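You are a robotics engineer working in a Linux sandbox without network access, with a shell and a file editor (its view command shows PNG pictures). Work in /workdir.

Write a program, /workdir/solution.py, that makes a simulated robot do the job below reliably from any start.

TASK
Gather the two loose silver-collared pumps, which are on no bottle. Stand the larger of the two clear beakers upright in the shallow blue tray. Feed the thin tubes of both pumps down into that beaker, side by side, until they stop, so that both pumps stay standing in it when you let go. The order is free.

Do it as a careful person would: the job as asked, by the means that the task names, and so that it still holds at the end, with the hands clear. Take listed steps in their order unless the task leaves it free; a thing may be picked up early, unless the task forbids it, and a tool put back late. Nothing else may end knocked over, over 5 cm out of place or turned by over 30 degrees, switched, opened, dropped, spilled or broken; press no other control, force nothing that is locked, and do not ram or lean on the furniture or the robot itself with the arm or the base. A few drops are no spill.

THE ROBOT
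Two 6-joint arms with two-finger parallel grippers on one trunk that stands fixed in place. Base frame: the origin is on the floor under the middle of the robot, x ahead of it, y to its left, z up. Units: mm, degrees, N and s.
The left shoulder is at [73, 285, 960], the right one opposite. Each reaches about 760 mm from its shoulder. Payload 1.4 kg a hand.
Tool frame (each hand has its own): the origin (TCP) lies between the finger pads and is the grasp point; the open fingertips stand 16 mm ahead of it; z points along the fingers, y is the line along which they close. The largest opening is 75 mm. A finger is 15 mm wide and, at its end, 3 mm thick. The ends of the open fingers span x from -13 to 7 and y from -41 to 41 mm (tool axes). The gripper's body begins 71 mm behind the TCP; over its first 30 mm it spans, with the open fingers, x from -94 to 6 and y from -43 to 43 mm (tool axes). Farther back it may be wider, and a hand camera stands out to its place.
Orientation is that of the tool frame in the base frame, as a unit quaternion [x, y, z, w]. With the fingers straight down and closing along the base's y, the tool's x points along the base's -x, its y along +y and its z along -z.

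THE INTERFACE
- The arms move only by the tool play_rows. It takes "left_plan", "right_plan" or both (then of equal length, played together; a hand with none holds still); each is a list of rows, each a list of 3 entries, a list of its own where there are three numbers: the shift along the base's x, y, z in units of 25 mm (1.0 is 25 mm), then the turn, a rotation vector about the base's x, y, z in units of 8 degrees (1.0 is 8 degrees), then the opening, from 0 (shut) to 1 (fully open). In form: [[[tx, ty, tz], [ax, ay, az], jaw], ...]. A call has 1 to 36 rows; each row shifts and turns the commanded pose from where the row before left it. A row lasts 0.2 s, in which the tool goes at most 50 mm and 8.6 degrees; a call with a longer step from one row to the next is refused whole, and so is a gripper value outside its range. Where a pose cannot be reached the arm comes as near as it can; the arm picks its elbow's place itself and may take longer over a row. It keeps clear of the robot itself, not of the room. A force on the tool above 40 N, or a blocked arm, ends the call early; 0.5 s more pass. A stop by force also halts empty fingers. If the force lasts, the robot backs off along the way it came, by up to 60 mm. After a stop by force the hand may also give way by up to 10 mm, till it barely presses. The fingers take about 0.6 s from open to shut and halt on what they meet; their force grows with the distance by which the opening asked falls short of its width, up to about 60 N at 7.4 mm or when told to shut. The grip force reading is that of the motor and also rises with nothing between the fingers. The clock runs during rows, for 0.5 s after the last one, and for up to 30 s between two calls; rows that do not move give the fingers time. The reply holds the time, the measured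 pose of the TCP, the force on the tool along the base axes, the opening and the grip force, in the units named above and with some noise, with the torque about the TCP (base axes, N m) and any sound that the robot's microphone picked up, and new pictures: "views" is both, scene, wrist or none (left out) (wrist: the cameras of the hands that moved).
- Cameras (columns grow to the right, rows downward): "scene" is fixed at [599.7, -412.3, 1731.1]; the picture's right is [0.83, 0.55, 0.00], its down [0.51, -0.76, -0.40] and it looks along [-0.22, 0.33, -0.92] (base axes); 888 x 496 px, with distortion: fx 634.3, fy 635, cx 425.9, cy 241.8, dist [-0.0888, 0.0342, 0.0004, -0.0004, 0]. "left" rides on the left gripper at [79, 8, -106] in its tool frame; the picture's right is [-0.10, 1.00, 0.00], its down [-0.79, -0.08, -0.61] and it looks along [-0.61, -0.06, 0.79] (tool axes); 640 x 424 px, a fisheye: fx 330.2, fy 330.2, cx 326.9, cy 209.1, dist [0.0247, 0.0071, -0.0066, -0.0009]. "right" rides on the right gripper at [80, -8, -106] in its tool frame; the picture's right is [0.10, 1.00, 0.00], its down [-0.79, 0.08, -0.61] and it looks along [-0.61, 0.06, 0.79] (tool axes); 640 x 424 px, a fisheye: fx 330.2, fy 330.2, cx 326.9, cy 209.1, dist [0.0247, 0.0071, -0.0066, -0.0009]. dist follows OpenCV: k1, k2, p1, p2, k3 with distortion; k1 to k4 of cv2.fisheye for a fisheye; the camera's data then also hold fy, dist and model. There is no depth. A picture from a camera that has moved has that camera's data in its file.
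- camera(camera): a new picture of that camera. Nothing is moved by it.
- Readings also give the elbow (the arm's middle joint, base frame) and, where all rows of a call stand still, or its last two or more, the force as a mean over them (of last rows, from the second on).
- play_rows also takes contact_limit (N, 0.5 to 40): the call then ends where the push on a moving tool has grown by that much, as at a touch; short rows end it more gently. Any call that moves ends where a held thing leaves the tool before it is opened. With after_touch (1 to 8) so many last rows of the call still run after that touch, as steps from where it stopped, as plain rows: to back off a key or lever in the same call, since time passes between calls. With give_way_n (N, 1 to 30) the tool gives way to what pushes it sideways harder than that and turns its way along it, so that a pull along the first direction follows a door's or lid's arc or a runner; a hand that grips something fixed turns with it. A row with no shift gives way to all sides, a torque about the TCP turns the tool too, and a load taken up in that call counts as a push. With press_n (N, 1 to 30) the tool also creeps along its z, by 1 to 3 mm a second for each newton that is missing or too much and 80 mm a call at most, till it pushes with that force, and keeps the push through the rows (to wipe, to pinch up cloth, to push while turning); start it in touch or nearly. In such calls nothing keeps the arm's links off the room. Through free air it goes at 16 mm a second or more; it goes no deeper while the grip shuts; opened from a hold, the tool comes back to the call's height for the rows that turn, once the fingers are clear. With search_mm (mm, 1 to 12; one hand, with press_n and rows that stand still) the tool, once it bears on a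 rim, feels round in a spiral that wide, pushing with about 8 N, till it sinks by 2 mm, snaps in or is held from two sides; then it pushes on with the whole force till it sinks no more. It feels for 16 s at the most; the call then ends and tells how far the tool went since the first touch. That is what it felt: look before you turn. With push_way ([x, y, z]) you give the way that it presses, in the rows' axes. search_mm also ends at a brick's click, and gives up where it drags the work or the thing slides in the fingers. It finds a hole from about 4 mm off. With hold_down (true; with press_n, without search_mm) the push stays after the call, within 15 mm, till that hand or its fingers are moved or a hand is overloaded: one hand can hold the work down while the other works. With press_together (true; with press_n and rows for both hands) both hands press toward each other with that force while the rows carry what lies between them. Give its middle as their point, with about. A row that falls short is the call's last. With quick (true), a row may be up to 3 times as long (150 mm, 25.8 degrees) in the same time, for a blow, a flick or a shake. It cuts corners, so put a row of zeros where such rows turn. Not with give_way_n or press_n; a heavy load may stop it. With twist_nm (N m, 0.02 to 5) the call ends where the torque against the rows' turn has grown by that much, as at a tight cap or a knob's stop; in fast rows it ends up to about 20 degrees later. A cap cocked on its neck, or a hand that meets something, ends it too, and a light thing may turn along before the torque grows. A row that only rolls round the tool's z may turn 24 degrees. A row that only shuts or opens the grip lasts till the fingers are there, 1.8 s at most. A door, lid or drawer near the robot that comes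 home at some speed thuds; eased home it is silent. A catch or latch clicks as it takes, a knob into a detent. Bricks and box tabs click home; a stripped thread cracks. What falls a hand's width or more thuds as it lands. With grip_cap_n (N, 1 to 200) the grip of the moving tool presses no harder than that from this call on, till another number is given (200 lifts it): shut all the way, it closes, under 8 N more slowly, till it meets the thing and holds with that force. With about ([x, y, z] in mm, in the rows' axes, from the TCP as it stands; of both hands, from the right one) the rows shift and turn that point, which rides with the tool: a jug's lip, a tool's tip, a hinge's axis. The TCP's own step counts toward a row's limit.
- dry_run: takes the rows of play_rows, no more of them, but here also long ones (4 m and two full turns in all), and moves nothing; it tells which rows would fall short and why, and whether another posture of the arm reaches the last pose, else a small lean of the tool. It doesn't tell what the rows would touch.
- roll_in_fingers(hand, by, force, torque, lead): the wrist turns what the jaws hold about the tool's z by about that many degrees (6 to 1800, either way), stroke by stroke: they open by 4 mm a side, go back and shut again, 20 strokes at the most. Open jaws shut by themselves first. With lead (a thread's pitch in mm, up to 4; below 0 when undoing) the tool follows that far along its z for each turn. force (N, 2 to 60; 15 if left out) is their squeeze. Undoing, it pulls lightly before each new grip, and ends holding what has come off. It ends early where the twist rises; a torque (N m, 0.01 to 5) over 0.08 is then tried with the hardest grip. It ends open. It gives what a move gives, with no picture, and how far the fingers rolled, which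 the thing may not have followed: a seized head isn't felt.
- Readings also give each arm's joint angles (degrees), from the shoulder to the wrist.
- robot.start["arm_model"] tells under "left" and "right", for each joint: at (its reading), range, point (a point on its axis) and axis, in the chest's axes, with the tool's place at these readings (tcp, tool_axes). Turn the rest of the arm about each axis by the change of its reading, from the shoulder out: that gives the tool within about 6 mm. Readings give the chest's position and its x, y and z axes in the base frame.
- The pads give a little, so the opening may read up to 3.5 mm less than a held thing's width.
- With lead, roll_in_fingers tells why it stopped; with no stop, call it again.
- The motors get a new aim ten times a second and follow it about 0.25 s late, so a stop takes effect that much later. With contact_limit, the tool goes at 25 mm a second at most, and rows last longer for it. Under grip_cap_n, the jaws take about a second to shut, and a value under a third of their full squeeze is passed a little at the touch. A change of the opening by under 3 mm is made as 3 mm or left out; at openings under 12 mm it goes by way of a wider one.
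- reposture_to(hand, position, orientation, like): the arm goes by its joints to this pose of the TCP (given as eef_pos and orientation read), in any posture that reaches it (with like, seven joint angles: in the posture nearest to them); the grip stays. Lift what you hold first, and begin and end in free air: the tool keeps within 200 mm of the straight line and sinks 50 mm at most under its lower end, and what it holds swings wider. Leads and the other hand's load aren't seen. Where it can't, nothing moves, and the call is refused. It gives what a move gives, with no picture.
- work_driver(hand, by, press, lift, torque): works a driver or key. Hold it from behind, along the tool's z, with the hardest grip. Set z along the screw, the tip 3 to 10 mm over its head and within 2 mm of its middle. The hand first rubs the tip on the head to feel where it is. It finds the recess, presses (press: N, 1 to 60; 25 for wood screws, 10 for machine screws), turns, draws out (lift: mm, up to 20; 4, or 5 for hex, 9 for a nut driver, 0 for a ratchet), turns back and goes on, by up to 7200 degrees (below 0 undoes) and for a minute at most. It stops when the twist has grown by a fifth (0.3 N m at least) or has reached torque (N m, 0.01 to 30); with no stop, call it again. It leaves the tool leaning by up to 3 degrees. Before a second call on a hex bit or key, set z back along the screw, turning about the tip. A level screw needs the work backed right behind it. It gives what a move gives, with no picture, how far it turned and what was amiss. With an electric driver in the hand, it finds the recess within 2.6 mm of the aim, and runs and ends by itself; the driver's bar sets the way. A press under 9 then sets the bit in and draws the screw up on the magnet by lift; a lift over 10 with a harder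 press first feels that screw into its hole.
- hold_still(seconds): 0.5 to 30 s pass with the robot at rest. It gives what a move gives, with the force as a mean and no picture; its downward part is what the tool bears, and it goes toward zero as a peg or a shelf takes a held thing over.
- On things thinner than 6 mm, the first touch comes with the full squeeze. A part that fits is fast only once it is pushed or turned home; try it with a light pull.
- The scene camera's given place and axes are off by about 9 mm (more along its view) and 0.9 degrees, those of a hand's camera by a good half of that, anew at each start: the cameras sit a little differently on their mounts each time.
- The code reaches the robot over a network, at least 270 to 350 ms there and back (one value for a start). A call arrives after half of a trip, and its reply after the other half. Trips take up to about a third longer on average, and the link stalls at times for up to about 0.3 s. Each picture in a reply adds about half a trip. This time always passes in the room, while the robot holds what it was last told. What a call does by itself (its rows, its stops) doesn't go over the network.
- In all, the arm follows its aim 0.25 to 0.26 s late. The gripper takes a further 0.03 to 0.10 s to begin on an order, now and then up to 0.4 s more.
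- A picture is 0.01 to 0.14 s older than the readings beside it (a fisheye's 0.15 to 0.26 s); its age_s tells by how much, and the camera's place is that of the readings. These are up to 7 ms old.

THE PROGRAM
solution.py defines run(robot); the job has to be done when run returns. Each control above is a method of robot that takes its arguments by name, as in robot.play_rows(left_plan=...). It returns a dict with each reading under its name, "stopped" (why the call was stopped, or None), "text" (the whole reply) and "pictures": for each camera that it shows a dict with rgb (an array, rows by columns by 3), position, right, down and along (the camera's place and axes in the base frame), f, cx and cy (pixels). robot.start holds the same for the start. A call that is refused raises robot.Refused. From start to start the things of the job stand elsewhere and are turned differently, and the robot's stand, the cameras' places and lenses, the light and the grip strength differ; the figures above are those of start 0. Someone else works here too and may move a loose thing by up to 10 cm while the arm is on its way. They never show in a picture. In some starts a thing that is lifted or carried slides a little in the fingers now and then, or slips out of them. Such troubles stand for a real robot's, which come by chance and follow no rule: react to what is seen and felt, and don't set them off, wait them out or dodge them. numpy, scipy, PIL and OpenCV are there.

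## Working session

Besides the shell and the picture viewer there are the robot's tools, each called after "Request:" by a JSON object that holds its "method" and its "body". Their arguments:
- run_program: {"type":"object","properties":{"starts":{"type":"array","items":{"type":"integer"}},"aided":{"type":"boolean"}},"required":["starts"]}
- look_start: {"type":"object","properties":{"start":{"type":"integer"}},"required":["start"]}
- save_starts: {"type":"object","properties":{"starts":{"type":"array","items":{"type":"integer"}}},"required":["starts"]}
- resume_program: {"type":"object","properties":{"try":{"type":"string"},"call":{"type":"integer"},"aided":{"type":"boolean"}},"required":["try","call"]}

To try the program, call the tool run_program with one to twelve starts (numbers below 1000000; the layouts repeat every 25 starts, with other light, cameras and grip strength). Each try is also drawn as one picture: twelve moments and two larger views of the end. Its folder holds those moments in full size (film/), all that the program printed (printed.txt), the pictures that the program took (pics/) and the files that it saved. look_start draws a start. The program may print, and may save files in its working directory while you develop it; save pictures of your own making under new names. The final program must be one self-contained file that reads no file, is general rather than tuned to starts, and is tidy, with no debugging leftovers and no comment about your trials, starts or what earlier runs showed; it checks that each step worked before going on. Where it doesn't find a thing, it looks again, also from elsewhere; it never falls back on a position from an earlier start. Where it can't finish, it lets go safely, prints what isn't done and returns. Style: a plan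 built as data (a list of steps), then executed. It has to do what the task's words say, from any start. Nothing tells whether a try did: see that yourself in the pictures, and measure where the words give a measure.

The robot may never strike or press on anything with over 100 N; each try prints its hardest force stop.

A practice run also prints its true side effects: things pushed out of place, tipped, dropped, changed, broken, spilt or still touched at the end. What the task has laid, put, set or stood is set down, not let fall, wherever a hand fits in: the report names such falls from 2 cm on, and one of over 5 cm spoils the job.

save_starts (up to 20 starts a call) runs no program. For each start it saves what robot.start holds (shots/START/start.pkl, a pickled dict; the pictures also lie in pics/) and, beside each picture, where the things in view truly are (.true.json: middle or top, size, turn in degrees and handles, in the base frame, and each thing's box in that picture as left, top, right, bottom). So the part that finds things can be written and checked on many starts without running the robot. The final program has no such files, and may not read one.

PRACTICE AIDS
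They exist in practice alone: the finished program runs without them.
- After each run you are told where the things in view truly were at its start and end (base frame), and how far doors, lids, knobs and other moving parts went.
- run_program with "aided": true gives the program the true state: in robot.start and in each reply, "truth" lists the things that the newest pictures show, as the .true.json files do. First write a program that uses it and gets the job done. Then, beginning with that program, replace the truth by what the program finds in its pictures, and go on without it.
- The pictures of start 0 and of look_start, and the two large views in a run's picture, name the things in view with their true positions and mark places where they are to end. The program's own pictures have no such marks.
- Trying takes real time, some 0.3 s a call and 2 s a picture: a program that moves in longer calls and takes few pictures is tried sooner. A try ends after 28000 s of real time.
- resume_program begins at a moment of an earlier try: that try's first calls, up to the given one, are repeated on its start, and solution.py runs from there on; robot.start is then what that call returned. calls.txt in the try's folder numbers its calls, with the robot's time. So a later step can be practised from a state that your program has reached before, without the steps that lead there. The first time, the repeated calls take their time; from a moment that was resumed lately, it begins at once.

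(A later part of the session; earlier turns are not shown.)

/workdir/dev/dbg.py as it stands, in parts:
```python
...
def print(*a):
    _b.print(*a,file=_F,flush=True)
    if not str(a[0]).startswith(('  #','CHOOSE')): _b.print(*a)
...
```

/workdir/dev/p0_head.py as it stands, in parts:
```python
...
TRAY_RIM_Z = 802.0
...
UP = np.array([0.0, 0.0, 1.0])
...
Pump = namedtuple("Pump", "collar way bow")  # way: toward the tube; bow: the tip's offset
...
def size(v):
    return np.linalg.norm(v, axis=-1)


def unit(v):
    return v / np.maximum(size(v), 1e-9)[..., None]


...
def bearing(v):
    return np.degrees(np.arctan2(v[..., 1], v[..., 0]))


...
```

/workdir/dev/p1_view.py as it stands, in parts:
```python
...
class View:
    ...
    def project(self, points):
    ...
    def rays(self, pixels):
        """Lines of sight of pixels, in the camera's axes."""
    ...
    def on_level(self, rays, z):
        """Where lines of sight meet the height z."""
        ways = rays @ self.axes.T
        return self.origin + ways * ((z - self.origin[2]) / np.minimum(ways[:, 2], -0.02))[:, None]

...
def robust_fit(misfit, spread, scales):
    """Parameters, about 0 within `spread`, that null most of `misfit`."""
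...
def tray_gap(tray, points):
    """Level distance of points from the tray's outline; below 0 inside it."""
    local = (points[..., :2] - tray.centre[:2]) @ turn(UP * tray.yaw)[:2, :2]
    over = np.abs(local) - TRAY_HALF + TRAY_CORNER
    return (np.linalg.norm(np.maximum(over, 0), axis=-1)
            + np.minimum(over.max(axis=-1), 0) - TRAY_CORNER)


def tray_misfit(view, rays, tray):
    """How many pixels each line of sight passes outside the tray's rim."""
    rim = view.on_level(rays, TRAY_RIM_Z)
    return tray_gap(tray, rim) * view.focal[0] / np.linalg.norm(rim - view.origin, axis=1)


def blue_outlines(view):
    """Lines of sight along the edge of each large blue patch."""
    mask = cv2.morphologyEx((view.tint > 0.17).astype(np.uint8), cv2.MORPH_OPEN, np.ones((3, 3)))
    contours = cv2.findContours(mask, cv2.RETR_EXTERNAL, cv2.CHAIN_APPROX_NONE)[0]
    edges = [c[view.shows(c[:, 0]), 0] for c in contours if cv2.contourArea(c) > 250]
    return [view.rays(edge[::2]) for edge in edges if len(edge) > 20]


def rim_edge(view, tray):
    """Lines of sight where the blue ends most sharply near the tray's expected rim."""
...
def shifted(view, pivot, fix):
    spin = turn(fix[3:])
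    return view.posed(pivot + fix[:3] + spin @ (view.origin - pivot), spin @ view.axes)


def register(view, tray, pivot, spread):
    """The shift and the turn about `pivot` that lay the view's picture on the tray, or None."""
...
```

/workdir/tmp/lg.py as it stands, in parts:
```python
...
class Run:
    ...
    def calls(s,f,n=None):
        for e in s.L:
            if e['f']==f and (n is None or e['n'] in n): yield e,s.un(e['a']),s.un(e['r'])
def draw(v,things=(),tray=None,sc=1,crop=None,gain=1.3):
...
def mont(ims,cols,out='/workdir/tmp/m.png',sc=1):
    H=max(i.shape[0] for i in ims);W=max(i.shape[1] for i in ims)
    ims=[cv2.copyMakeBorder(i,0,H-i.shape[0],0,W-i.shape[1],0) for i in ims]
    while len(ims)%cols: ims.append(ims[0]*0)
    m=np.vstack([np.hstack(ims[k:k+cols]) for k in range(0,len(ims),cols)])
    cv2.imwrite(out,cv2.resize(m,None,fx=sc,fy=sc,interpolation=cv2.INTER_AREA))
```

View /workdir/runs/010_start12/film.png

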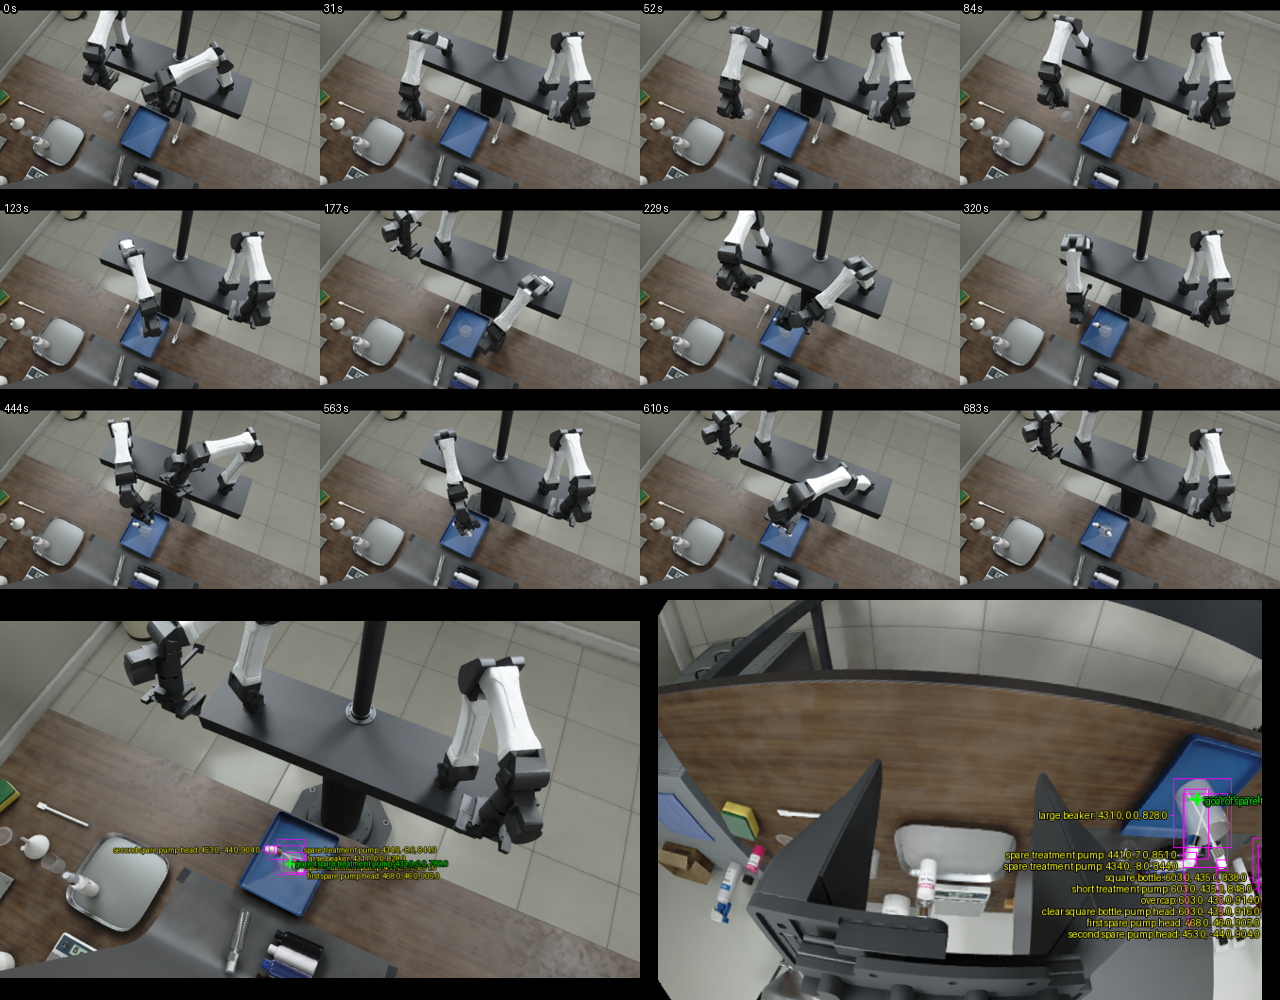

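```bash
cd /workdir && cat > tmp/t28.py <<'E'
exec(open('tmp/lg.py').read())
ims=[]
for run,ns in [a.split(':') for a in sys.argv[1:]]:
    R=Run('runs/'+run)
    for n in map(int,ns.split(',')):
        done=False
        for f in ('fit_standing_pump','fit_held_pump'):
            L=list(R.calls(f,[n]))
            if not L: continue
            e,a,r=L[-1]
            for v in a[0]:
                v.open[:]=1
                tp=[Pump(*t[1:]) for t in e['tp']]
                c=tp[0].collar*0+[*np.mean([t.collar[:2] for t in tp if t.collar[2]>850],0),845]
                ims.append(draw(v,tp if os.environ.get('T') else [],sc=2.5,crop=(c,420,480)))
mont(ims,4)
E
python3 tmp/t28.py 010_start12:165,218 010_start13:148,256
```

```text
(no output)
```

View /workdir/tmp/m.png

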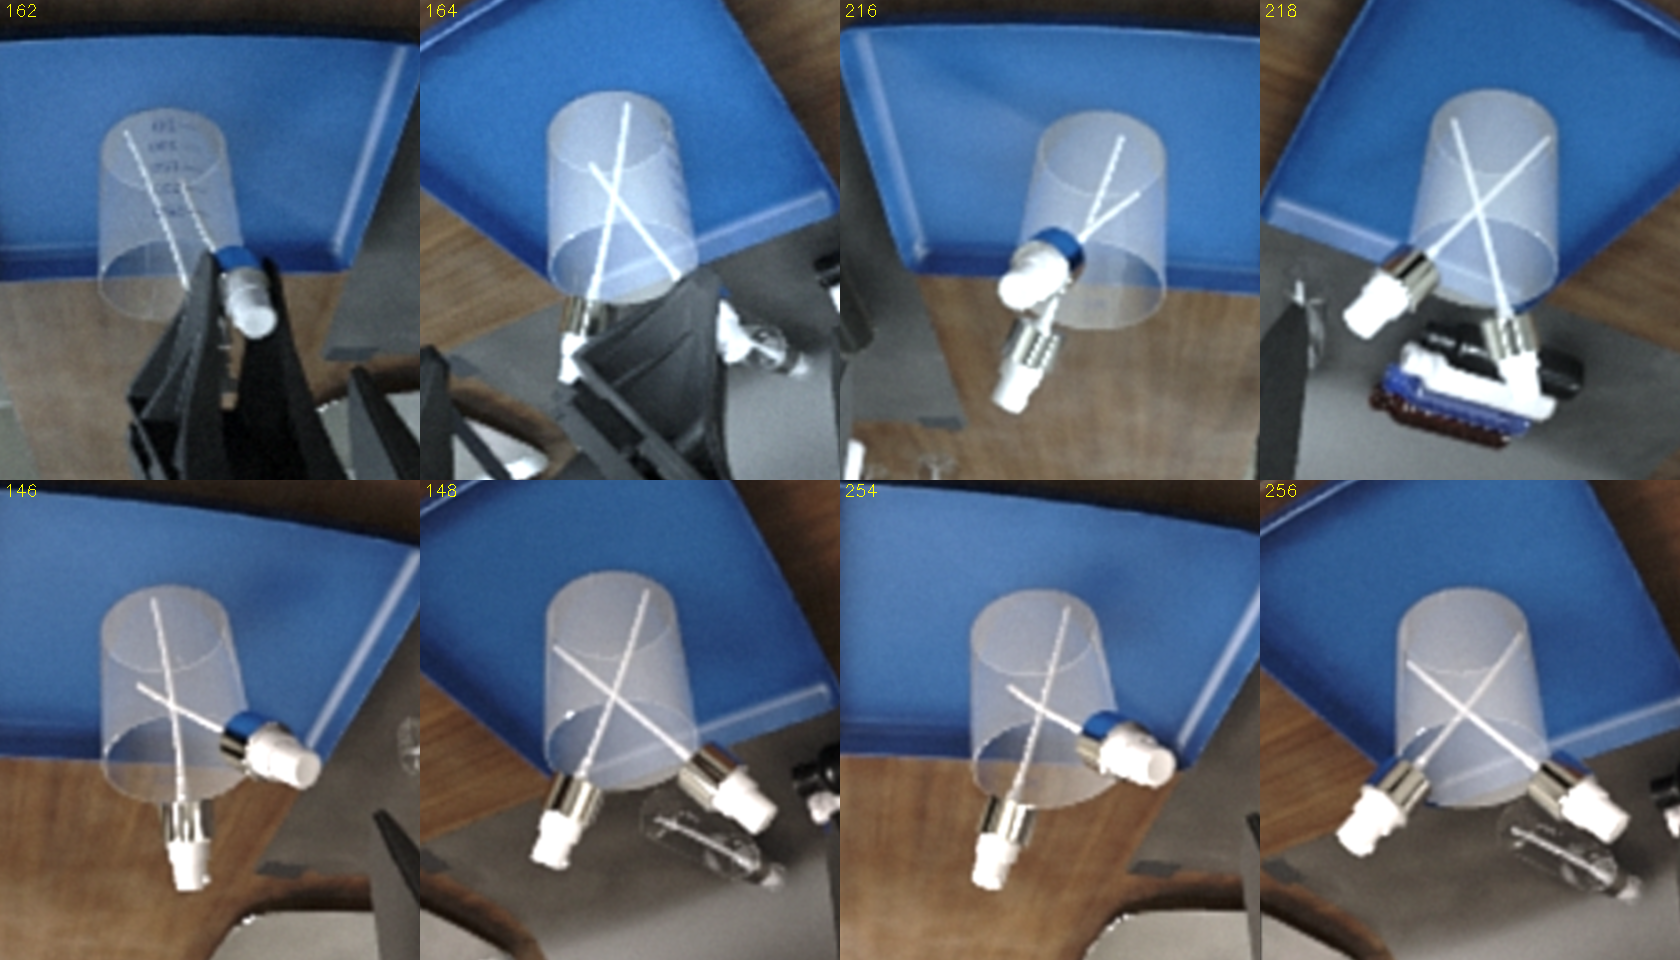

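```bash
cd /workdir && cat > tmp/t29.py <<'E'
exec(open('tmp/lg.py').read())
def desc(p,b):
    c=p.collar-b; tip=c+113*p.way; lean=np.degrees(np.arccos(-p.way[2])); d=unit(-p.way*[1,1,0])
    return 'lean %2.0f dir %4.0f collar r %4.1f (side %4.1f) z %5.1f tip r %5.1f (side %5.1f) z %4.1f'%(lean,bearing(d),c@d,c@np.cross(UP,d),c[2]+44,tip@d,tip@np.cross(UP,d),tip[2]+44-4)
for d in sys.argv[1:]:
    if not os.path.exists(d+'/log.pkl'): continue
    L=pickle.load(open(d+'/log.pkl','rb'))[1]; last=None; print(d)
    for e in L:
        if not e['tb'] or not e['tp']: continue
        if e['f']=='fit_held_pump': last=e
        if e['f']=='fit_standing_pump' and last:
            r=last['r'][0]; r=Pump(*r[1:])
            p=min([Pump(*t[1:]) for t in last['tp']],key=lambda t:size(t.collar-r.collar))
            before=[Pump(*t[1:]) for t in last['tp']]
            Q=[Pump(*t[1:]) for t in e['tp'] if t[1][2]>850]
            print('  #%d release'%last['n'],desc(p,last['tb'][0][0]))
            for q in sorted(Q,key=lambda q:size(q.collar-p.collar)): print('       after',desc(q,e['tb'][0][0]))
            last=None
E
python3 tmp/t29.py runs/008_* runs/009_* runs/010_*
```

```text
runs/008_start3
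  #70 release lean 24 dir  -55 collar r 24.6 (side  6.2) z 108.6 tip r -20.7 (side   6.2) z  1.1
       after lean 29 dir  -47 collar r 27.6 (side  5.3) z 102.8 tip r -27.7 (side   5.3) z  0.2
  #154 release lean 12 dir   32 collar r  6.9 (side 12.4) z 115.1 tip r -16.9 (side  12.4) z  0.6
       after lean 37 dir   55 collar r 36.7 (side  2.8) z  98.6 tip r -31.2 (side   2.8) z  4.3
       after lean 35 dir  -44 collar r 35.7 (side  4.3) z  99.1 tip r -29.1 (side   4.3) z  2.5
runs/008_start4
  #72 release lean 24 dir  -51 collar r 23.3 (side  4.1) z 107.7 tip r -22.8 (side   4.1) z  0.5
       after lean 38 dir  -39 collar r 36.2 (side  0.8) z  98.9 tip r -33.4 (side   0.8) z  5.9
  #157 release lean 14 dir   44 collar r  5.7 (side 12.4) z 114.2 tip r -20.8 (side  12.4) z  0.3
       after lean 38 dir   61 collar r 36.2 (side  4.0) z  98.8 tip r -32.8 (side   4.0) z  5.3
       after lean 36 dir  -41 collar r 36.1 (side  0.3) z  98.3 tip r -29.7 (side   0.3) z  2.4
runs/008_start5
  #69 release lean 23 dir  -53 collar r 23.2 (side  6.2) z 108.6 tip r -21.8 (side   6.2) z  1.0
       after lean 28 dir  -41 collar r 27.0 (side  2.0) z 103.6 tip r -26.6 (side   2.0) z  0.1
  #158 release lean 10 dir   34 collar r  9.3 (side 17.2) z 114.9 tip r -11.2 (side  17.2) z -0.2
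       after lean 37 dir   78 collar r 38.8 (side 10.0) z 102.6 tip r -29.2 (side  10.0) z  8.3
       after lean 29 dir  -42 collar r 27.5 (side  1.9) z 103.6 tip r -26.7 (side   1.9) z  0.5
runs/009_start10
  #68 release lean 23 dir  -56 collar r 24.0 (side  3.4) z 108.5 tip r -20.0 (side   3.4) z  0.4
       after lean 36 dir  -51 collar r 36.0 (side  1.5) z  98.4 tip r -30.5 (side   1.5) z  3.0
  #142 release lean 15 dir   30 collar r  7.8 (side 12.4) z 114.3 tip r -21.0 (side  12.4) z  1.1
       after lean 38 dir   48 collar r 35.6 (side  2.1) z  98.8 tip r -33.4 (side   2.1) z  5.3
       after lean 34 dir  -52 collar r 35.4 (side  1.4) z  98.9 tip r -28.0 (side   1.4) z  1.3
runs/009_start11
  #68 release lean 24 dir  -54 collar r 21.9 (side  3.7) z 107.7 tip r -24.3 (side   3.7) z  0.6
       after lean 30 dir  -50 collar r 26.8 (side  3.4) z 102.9 tip r -29.2 (side   3.4) z  0.7
  #282 release lean 14 dir   32 collar r  8.8 (side 13.0) z 114.3 tip r -19.1 (side  13.0) z  0.8
       after lean 38 dir   60 collar r 36.6 (side  1.2) z  99.0 tip r -33.4 (side   1.2) z  6.2
       after lean 34 dir  -44 collar r 35.3 (side  2.2) z  98.8 tip r -27.8 (side   2.2) z  1.1
runs/009_start6
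  #74 release lean 24 dir  -51 collar r 23.6 (side  7.1) z 107.8 tip r -23.1 (side   7.1) z  0.8
       after lean 35 dir  -36 collar r 34.8 (side  0.5) z  99.1 tip r -29.8 (side   0.5) z  2.4
runs/009_start7
  #68 release lean 24 dir  -54 collar r 25.9 (side  5.7) z 107.7 tip r -20.3 (side   5.7) z  0.6
       after lean 36 dir  -44 collar r 35.2 (side  0.1) z  98.4 tip r -31.1 (side   0.1) z  2.8
  #145 release lean 12 dir   47 collar r  4.4 (side 11.7) z 114.0 tip r -18.8 (side  11.7) z -0.6
       after lean 35 dir   73 collar r 35.6 (side  4.2) z  99.0 tip r -28.6 (side   4.2) z  2.0
       after lean 34 dir  -46 collar r 35.4 (side  1.3) z  98.8 tip r -27.2 (side   1.3) z  0.7
runs/009_start8
  #66 release lean 23 dir  -52 collar r 24.1 (side  5.8) z 108.6 tip r -20.8 (side   5.8) z  0.9
       after lean 36 dir  -35 collar r 35.3 (side -0.7) z  98.3 tip r -30.6 (side  -0.7) z  2.6
  #144 release lean 15 dir   54 collar r  8.6 (side  9.6) z 114.4 tip r -20.7 (side   9.6) z  1.2
       after lean 39 dir   63 collar r 36.4 (side  2.7) z  99.1 tip r -34.4 (side   2.7) z  7.0
       after lean 34 dir  -36 collar r 35.3 (side -0.5) z  98.8 tip r -27.3 (side  -0.5) z  0.7
runs/009_start9
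  #69 release lean 25 dir  -51 collar r 26.3 (side  6.5) z 106.8 tip r -21.1 (side   6.5) z  0.3
       after lean 34 dir  -33 collar r 35.2 (side -0.8) z  99.0 tip r -28.8 (side  -0.8) z  1.8
  #142 release lean 13 dir   66 collar r  3.4 (side 11.7) z 114.1 tip r -21.3 (side  11.7) z -0.2
       after lean 36 dir   86 collar r 35.9 (side  5.5) z 100.3 tip r -30.0 (side   5.5) z  4.5
       after lean 33 dir  -34 collar r 34.9 (side -0.4) z  98.6 tip r -26.7 (side  -0.4) z -0.1
runs/010_start12
  #89 release lean 26 dir  -78 collar r 26.9 (side  5.2) z 107.0 tip r -21.7 (side   5.2) z  1.0
       after lean 34 dir  -62 collar r 35.8 (side -1.2) z  98.9 tip r -27.7 (side  -1.2) z  1.4
  #165 release lean 26 dir   66 collar r 34.1 (side -13.9) z 106.2 tip r -16.3 (side -13.9) z  1.0
       after lean 41 dir   55 collar r 42.1 (side -3.8) z 101.9 tip r -32.6 (side  -3.8) z 13.0
       after lean 34 dir  -62 collar r 34.9 (side -0.8) z  98.9 tip r -28.6 (side  -0.8) z  1.4
runs/010_start13
  #63 release lean 27 dir  -81 collar r 30.1 (side  6.6) z 106.2 tip r -20.5 (side   6.6) z  1.2
       after lean 37 dir  -75 collar r 34.9 (side  1.7) z  98.6 tip r -33.0 (side   1.7) z  4.3
  #137 release lean 26 dir   69 collar r 32.0 (side -13.0) z 107.1 tip r -17.4 (side -13.0) z  1.4
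       after lean 42 dir   57 collar r 42.4 (side -3.5) z 101.9 tip r -32.6 (side  -3.5) z 13.4
       after lean 37 dir  -75 collar r 34.9 (side  1.7) z  98.6 tip r -33.0 (side   1.7) z  4.3
  #207 release lean 21 dir   83 collar r 49.8 (side -24.6) z 257.2 tip r   8.8 (side -24.6) z 147.9
       after lean 41 dir   64 collar r 41.3 (side -3.4) z 101.8 tip r -32.9 (side  -3.4) z 12.5
       after lean 39 dir -115 collar r 36.4 (side  0.8) z  98.1 tip r -34.3 (side   0.8) z  6.0
runs/010_start14
  #72 release lean 25 dir  -81 collar r 26.2 (side  4.8) z 106.9 tip r -22.0 (side   4.8) z  0.7
       after lean 35 dir  -69 collar r 35.3 (side -0.4) z  99.1 tip r -29.6 (side  -0.4) z  2.7
```

```bash
cd /workdir && sed -n 1,32p runs/010_start12/dbg.txt | cut -c1-170; cat > tmp/t30.py <<'E'
exec(open('tmp/lg.py').read())
ims=[]
for run,ns in [a.split(':') for a in sys.argv[1:]]:
    R=Run('runs/'+run)
    for e,a,r in R.calls('register',list(map(int,ns.split(',')))):
        v,T,pivot,spread=a
        r2=register(v,T,pivot,spread); print(e['n'],r,r2,spread)
        ims.append(draw(v if r2 is None else shifted(v,pivot,r2),tray=T))
mont(ims,3)
E
python3 tmp/t30.py 010_start12:7,10,13,16,19,21
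```

```text
  #5 t11 fit_beaker 0.21 foot [363.5  54.3 784. ] err [-73.4 277.7   4. ] tilt 0/0 (0.1s)
  #5 t11 fit_beaker 0.91 foot [ 438.3 -222.1  780. ] err [1.4 1.3 0. ] tilt 0/0 (1.3s)
  #5 t11 find_loose_pumps collar [394.  157.7 793. ] brg -180 el 0 bow 6 err [-2.3 -0.8  0. ] way [ 0.  -0.3  0. ] | collar [ 370.3 -151.6  793. ] brg 0 el 0 bow 7 err [2
CHOOSE take the beaker right {'side': 1, 'yaw': 30, 'pitch': 10, 'swing': 0}  0.4s
  #7 t20 fit_beaker 0.71 foot [ 438.3 -222.8  780. ] err [1.4 0.6 0. ] tilt 0/0 (0.1s)
  #9 t25 fit_beaker 0.61 foot [ 437.8 -222.3  780. ] err [1.  1.1 0. ] tilt 0/0 (0.1s)
  #12 slide right calls 2 miss [-2.4 -0.2 -2.4] w 40.0
  #13 t32 fit_beaker 0.51 foot [ 438.5 -222.9  780. ] err [1.6 0.5 0. ] tilt 0/0 (0.1s)
  #13 slide right calls 0 miss [-2.3 -0.5 -2.7] w 40.0
  #17 t42 fit_held_beaker 0.75 foot [ 435.1 -222.2  830.5] err [-1.5 -1.7  3.4] tilt 2/2 (0.7s)
  #17 carry from 903 at 903 to 903 (0.0s)
  #19 t48 register None (0.1s)
Setback: the tray is not where it was
  #19 carry from 904 at 904 to 899 (0.0s)
  #21 t54 register [-3.6 15.   8.2 -2.3 -0.4 -0.6] (0.1s)
  #21 t54 fit_held_beaker 0.73 foot [ 433.5 -210.1  834.3] err [-4.1 10.7 10.2] tilt 3/1 (0.7s)
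  #22 slide right calls 1 miss [-0.  -0.1  2.4] w 5.6
  #23 t58 fit_held_beaker 0.76 foot [ 439.7 -216.1  793.8] err [-3.9 17.5  8.8] tilt 1/2 (0.7s)
  #25 slide right calls 2 miss [ 2.1  1.9 10.7] w 5.6
  #30 t76 fit_beaker 0.18 foot [363.3  53.5 784. ] err [-79.8 287.9   4. ] tilt 0/0 (0.1s)
  #30 t76 fit_beaker 0.92 foot [ 445.2 -232.5  780. ] err [2.  1.9 0. ] tilt 0/0 (0.8s)
  #30 t76 find_loose_pumps collar [394.1 157.7 793. ] brg -180 el 0 bow 6 err [-2.2 -0.7  0. ] way [ 0.  -0.2  0. ] | collar [ 370.4 -151.6  793. ] brg 0 el 0 bow 7 err [
CHOOSE take the beaker right {'side': -1, 'yaw': 30, 'pitch': 10, 'swing': 0}  0.4s
  #32 t85 fit_beaker 0.54 foot [ 441.1 -227.2  780. ] err [-2.   7.2  0. ] tilt 0/0 (0.1s)
  #35 t91 fit_beaker 0.55 foot [ 443.9 -222.8  780. ] err [ 0.7 11.6  0. ] tilt 0/0 (0.1s)
  #38 slide right calls 2 miss [-1.6  0.5 -0.7] w 39.8
  #39 t97 fit_beaker 0.51 foot [ 443.4 -220.3  780. ] err [ 0.3 14.1  0. ] tilt 0/0 (0.1s)
  #39 slide right calls 0 miss [-1.7  3.2 -0.4] w 39.8
  #42 t106 fit_held_beaker 0.75 foot [ 441.2 -223.8  833.7] err [-0.6  9.5 12.6] tilt 3/1 (0.7s)
  #43 carry from 900 at 900 to 901 (0.0s)
  #45 t114 register [ -2.8 -12.8 -10.3   1.9   1.   -0.3] (0.1s)
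  #45 t114 fit_held_beaker 0.81 foot [426.5 -11.1 819.7] err [-2.4  0.   2.7] tilt 2/2 (0.7s)
7 [-1.  -0.9  2.4  1.3 -1.1  0.8] [-1.  -0.9  2.4  1.3 -1.1  0.8] [25. 25. 25.  4.  4.  4.]
13 [ 0.2 -0.3 -0.2 -0.1 -0.   0. ] [ 0.2 -0.3 -0.2 -0.1 -0.   0. ] [7.3 7.3 7.3 1.2 1.2 1.2]
19 None None [22.4 22.4 22.4  3.6  3.6  3.6]
21 [-3.6 15.   8.2 -2.3 -0.4 -0.6] [-3.6 15.   8.2 -2.3 -0.4 -0.6] [25. 25. 25.  4.  4.  4.]
```

View /workdir/tmp/m.png

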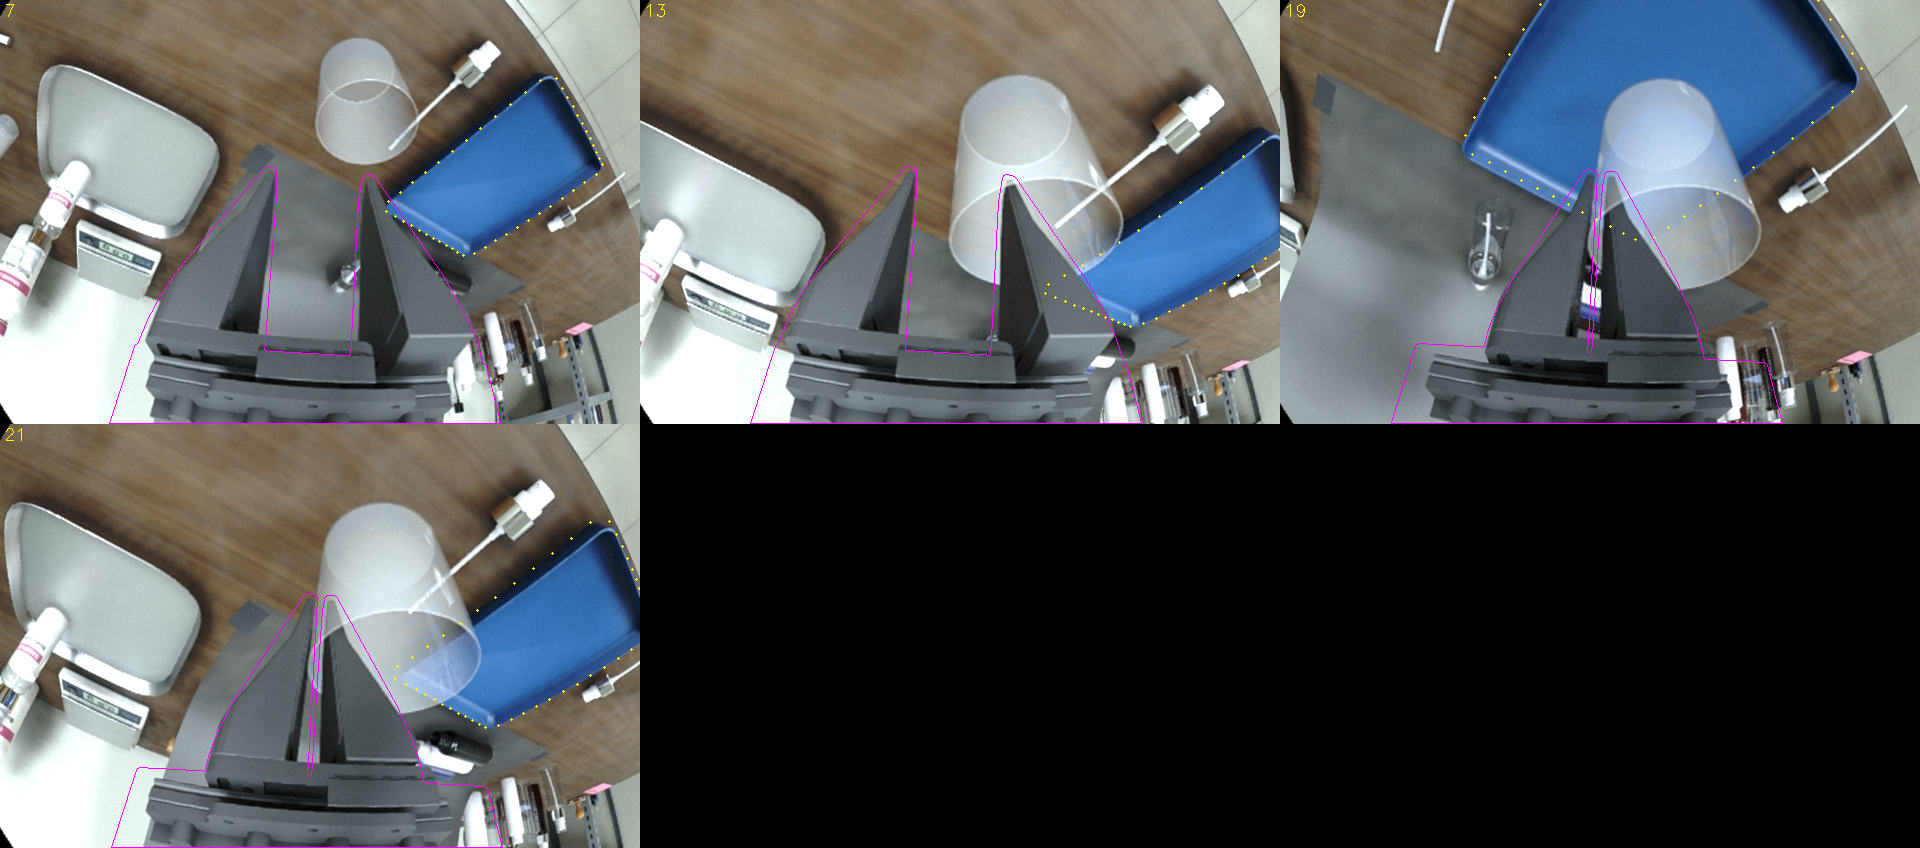

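```bash
cd /workdir && cat > tmp/t31.py <<'E'
exec(open('tmp/lg.py').read())
ims=[]
for run,ns in [a.split(':') for a in sys.argv[1:]]:
    R=Run('runs/'+run)
    for e,a,r in R.calls('register',list(map(int,ns.split(',')))):
        v,T,pivot,spread=a
        near=[rays for rays in blue_outlines(v) if np.median(tray_gap(T, v.on_level(rays, TRAY_RIM_Z))) < 45]
        ol=np.vstack(near); mv=lambda x:shifted(v,pivot,x)
        fix=robust_fit(lambda x: tray_misfit(mv(x), ol, T), spread, (24, 10, 4)); print('coarse',fix)
        px=lambda rays:v.project(v.origin+100*rays@v.axes.T)
        im=draw(mv(fix),tray=T,sc=1.5)
        for p in px(ol): cv2.circle(im,tuple((p*1.5).astype(int).tolist()),1,(0,0,255),-1)
        ims.append(im)
        for _ in range(2):
            edge=rim_edge(mv(fix),T); fix=robust_fit(lambda x: tray_misfit(mv(x), edge, T), spread, (24, 4, 1)); left=tray_misfit(mv(fix),edge,T); print(fix,len(edge),np.mean(abs(left)<1.2))
        im=draw(mv(fix),sc=1.5)
        for p,l in zip(px(edge),left): cv2.circle(im,tuple((p*1.5).astype(int).tolist()),1,(0,255,0) if abs(l)<1.2 else (0,0,255),-1)
        ims.append(im)
mont(ims,2)
E
python3 tmp/t31.py 010_start12:19,21
```

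```text
coarse [-6.6  2.5  8.9 -1.9 -2.1  1. ]
[-8.   3.3 10.  -2.1 -3.2  1. ] 97 0.6288659793814433
[-8.7  2.6  9.9 -1.8 -3.5  1. ] 98 0.6428571428571429
coarse [-3.4 13.   6.9 -1.8 -0.1 -0.3]
[-4.  14.7  8.3 -2.3 -0.4 -0.7] 130 0.9846153846153847
[-3.6 15.   8.2 -2.3 -0.4 -0.6] 129 0.9844961240310077
```

View /workdir/tmp/m.png

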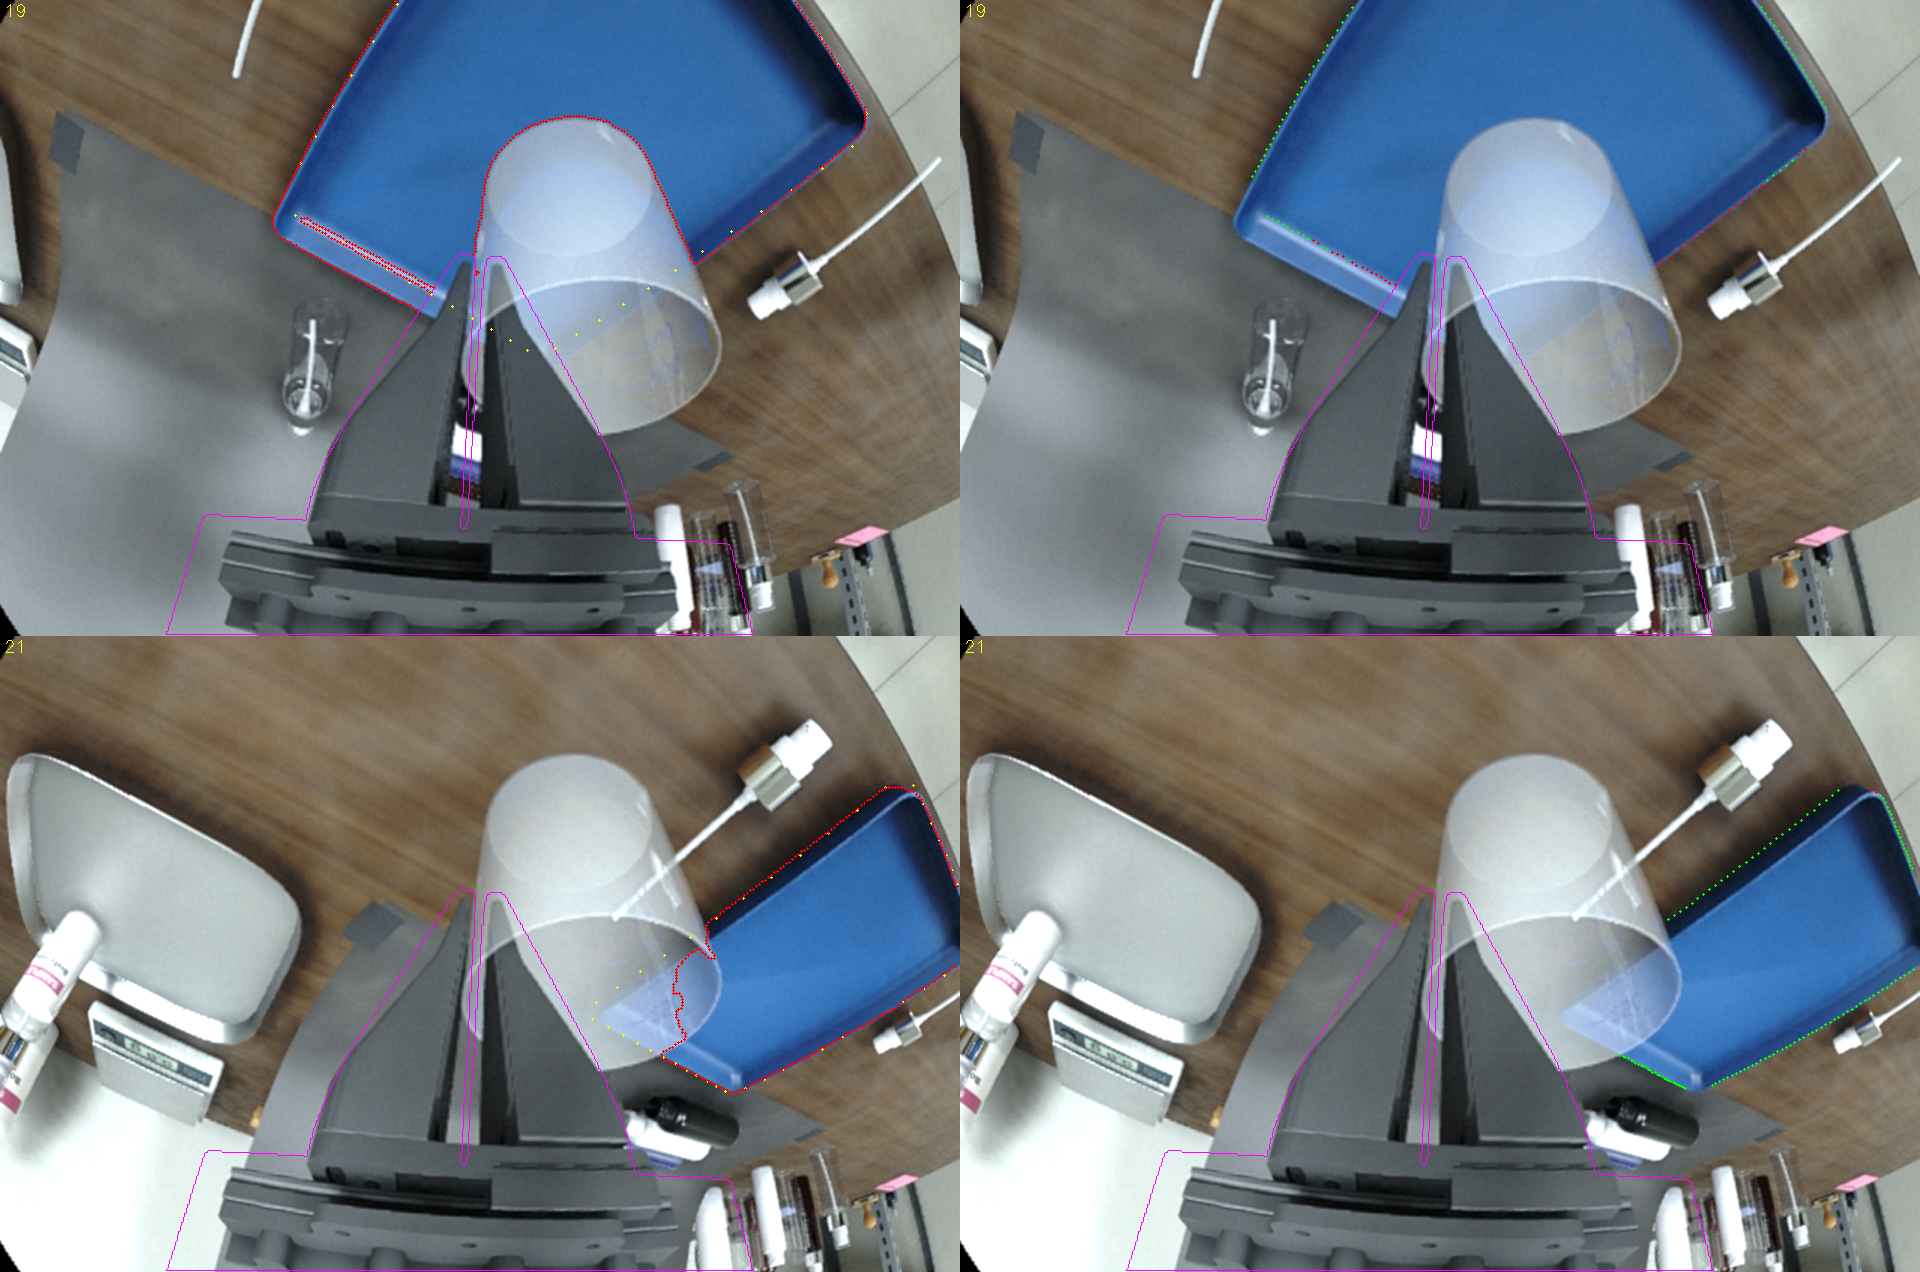

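```bash
cd /workdir && cat > tmp/t32.py <<'E'
exec(open('tmp/lg.py').read())
out=[]
for d in sorted(glob.glob('runs/009_*')+glob.glob('runs/010_*')):
    R=Run(d); k=0
    for e,a,r in R.calls('register'):
        v,T,pivot,spread=a
        if r is None or not v.fisheye: continue
        k+=1
        if k>12: break
        v=shifted(v,pivot,r)
        near=[rays for rays in blue_outlines(v) if np.median(tray_gap(T, v.on_level(rays, TRAY_RIM_Z))) < 45]
        ol=np.vstack(near); m=tray_misfit(v,ol,T); o=ol[m>2.5]
        if len(o)>25:
            g=[tray_gap(T,v.on_level(o,z)) for z in (780,784,795)]
            print(d[5:],e['n'],len(o),np.median(m[m>2.5]).round(1),[np.median(x).round(1) for x in g],'slant',np.median(size((v.on_level(o,780)-v.origin)[:,:2])/(v.origin[2]-780)).round(2))
E
python3 tmp/t32.py | head -50
```

```text
009_start10 7 89 7.5 [np.float64(-10.3), np.float64(-7.1), np.float64(1.6)] slant 0.86
009_start10 9 118 16.3 [np.float64(-10.8), np.float64(-6.7), np.float64(4.8)] slant 1.1
009_start10 12 119 24.7 [np.float64(-11.7), np.float64(-6.6), np.float64(7.4)] slant 1.32
009_start10 16 115 15.0 [np.float64(-10.6), np.float64(-6.7), np.float64(4.4)] slant 1.05
009_start10 31 92 3.8 [np.float64(-11.6), np.float64(-8.7), np.float64(-0.7)] slant 0.76
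009_start10 39 76 3.0 [np.float64(-10.8), np.float64(-8.5), np.float64(-2.4)] slant 0.6
009_start10 42 130 9.2 [np.float64(-12.1), np.float64(-9.2), np.float64(-1.3)] slant 0.78
009_start10 48 94 4.3 [np.float64(-10.3), np.float64(-7.6), np.float64(-0.0)] slant 0.73
009_start11 7 95 9.1 [np.float64(-11.1), np.float64(-7.5), np.float64(2.7)] slant 0.95
009_start11 9 109 16.3 [np.float64(-11.4), np.float64(-6.9), np.float64(5.2)] slant 1.15
009_start11 13 107 24.3 [np.float64(-12.2), np.float64(-6.9), np.float64(7.8)] slant 1.39
009_start11 16 110 15.5 [np.float64(-11.2), np.float64(-7.0), np.float64(4.9)] slant 1.11
009_start11 30 36 2.7 [np.float64(-11.5), np.float64(-8.9), np.float64(-1.6)] slant 0.74
009_start11 41 74 3.0 [np.float64(-11.9), np.float64(-9.5), np.float64(-3.0)] slant 0.66
009_start11 48 94 4.4 [np.float64(-10.2), np.float64(-7.5), np.float64(0.2)] slant 0.71
009_start6 7 84 5.8 [np.float64(-9.5), np.float64(-6.9), np.float64(0.5)] slant 0.83
009_start6 9 108 14.5 [np.float64(-10.1), np.float64(-6.4), np.float64(3.8)] slant 1.0
009_start6 13 114 23.3 [np.float64(-11.0), np.float64(-6.4), np.float64(6.5)] slant 1.25
009_start6 16 112 13.5 [np.float64(-10.2), np.float64(-6.6), np.float64(3.5)] slant 0.99
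009_start6 30 93 4.6 [np.float64(-11.1), np.float64(-8.1), np.float64(0.1)] slant 0.77
009_start6 38 92 5.5 [np.float64(-10.0), np.float64(-7.7), np.float64(-1.4)] slant 0.62
009_start6 41 131 13.2 [np.float64(-11.3), np.float64(-8.3), np.float64(0.0)] slant 0.82
009_start6 47 69 3.2 [np.float64(-10.2), np.float64(-7.7), np.float64(-0.8)] slant 0.72
009_start7 7 93 8.7 [np.float64(-10.0), np.float64(-6.8), np.float64(2.4)] slant 0.88
009_start7 9 122 15.5 [np.float64(-10.3), np.float64(-6.4), np.float64(4.4)] slant 1.03
009_start7 12 115 24.6 [np.float64(-11.0), np.float64(-6.2), np.float64(7.2)] slant 1.26
009_start7 15 119 15.1 [np.float64(-10.4), np.float64(-6.6), np.float64(4.2)] slant 1.02
009_start7 30 80 3.1 [np.float64(-11.1), np.float64(-8.4), np.float64(-1.1)] slant 0.7
009_start7 42 91 4.1 [np.float64(-11.6), np.float64(-9.2), np.float64(-2.6)] slant 0.64
009_start7 48 94 4.2 [np.float64(-10.0), np.float64(-7.4), np.float64(0.0)] slant 0.7
009_start8 7 79 10.1 [np.float64(-11.1), np.float64(-7.3), np.float64(3.7)] slant 1.1
009_start8 9 106 18.3 [np.float64(-11.9), np.float64(-7.0), np.float64(6.9)] slant 1.32
009_start8 12 108 27.4 [np.float64(-12.9), np.float64(-6.8), np.float64(10.1)] slant 1.6
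009_start8 15 107 17.5 [np.float64(-11.6), np.float64(-6.8), np.float64(6.5)] slant 1.27
009_start8 27 84 3.1 [np.float64(-11.1), np.float64(-8.5), np.float64(-1.3)] slant 0.68
009_start8 38 115 8.7 [np.float64(-11.7), np.float64(-9.1), np.float64(-1.8)] slant 0.73
009_start8 44 92 4.4 [np.float64(-10.5), np.float64(-7.7), np.float64(0.1)] slant 0.74
009_start9 7 90 8.6 [np.float64(-10.7), np.float64(-7.2), np.float64(2.3)] slant 0.9
009_start9 9 118 16.5 [np.float64(-11.1), np.float64(-6.8), np.float64(5.1)] slant 1.13
009_start9 14 118 25.5 [np.float64(-12.0), np.float64(-6.7), np.float64(7.9)] slant 1.37
009_start9 17 116 15.5 [np.float64(-11.0), np.float64(-6.9), np.float64(4.6)] slant 1.1
009_start9 31 95 3.7 [np.float64(-10.3), np.float64(-7.7), np.float64(-0.5)] slant 0.68
009_start9 39 91 3.8 [np.float64(-10.2), np.float64(-8.0), np.float64(-2.0)] slant 0.61
009_start9 43 137 10.4 [np.float64(-11.5), np.float64(-8.6), np.float64(-0.9)] slant 0.85
009_start9 49 95 4.1 [np.float64(-10.3), np.float64(-7.6), np.float64(-0.1)] slant 0.7
010_start12 7 78 7.8 [np.float64(-10.3), np.float64(-7.0), np.float64(2.3)] slant 0.87
010_start12 9 96 14.9 [np.float64(-10.8), np.float64(-6.5), np.float64(5.1)] slant 1.1
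010_start12 13 87 23.1 [np.float64(-11.3), np.float64(-6.1), np.float64(8.1)] slant 1.33
010_start12 17 68 14.1 [np.float64(-10.5), np.float64(-6.4), np.float64(4.8)] slant 1.04
010_start13 7 81 11.2 [np.float64(-11.9), np.float64(-7.5), np.float64(4.7)] slant 1.16
```

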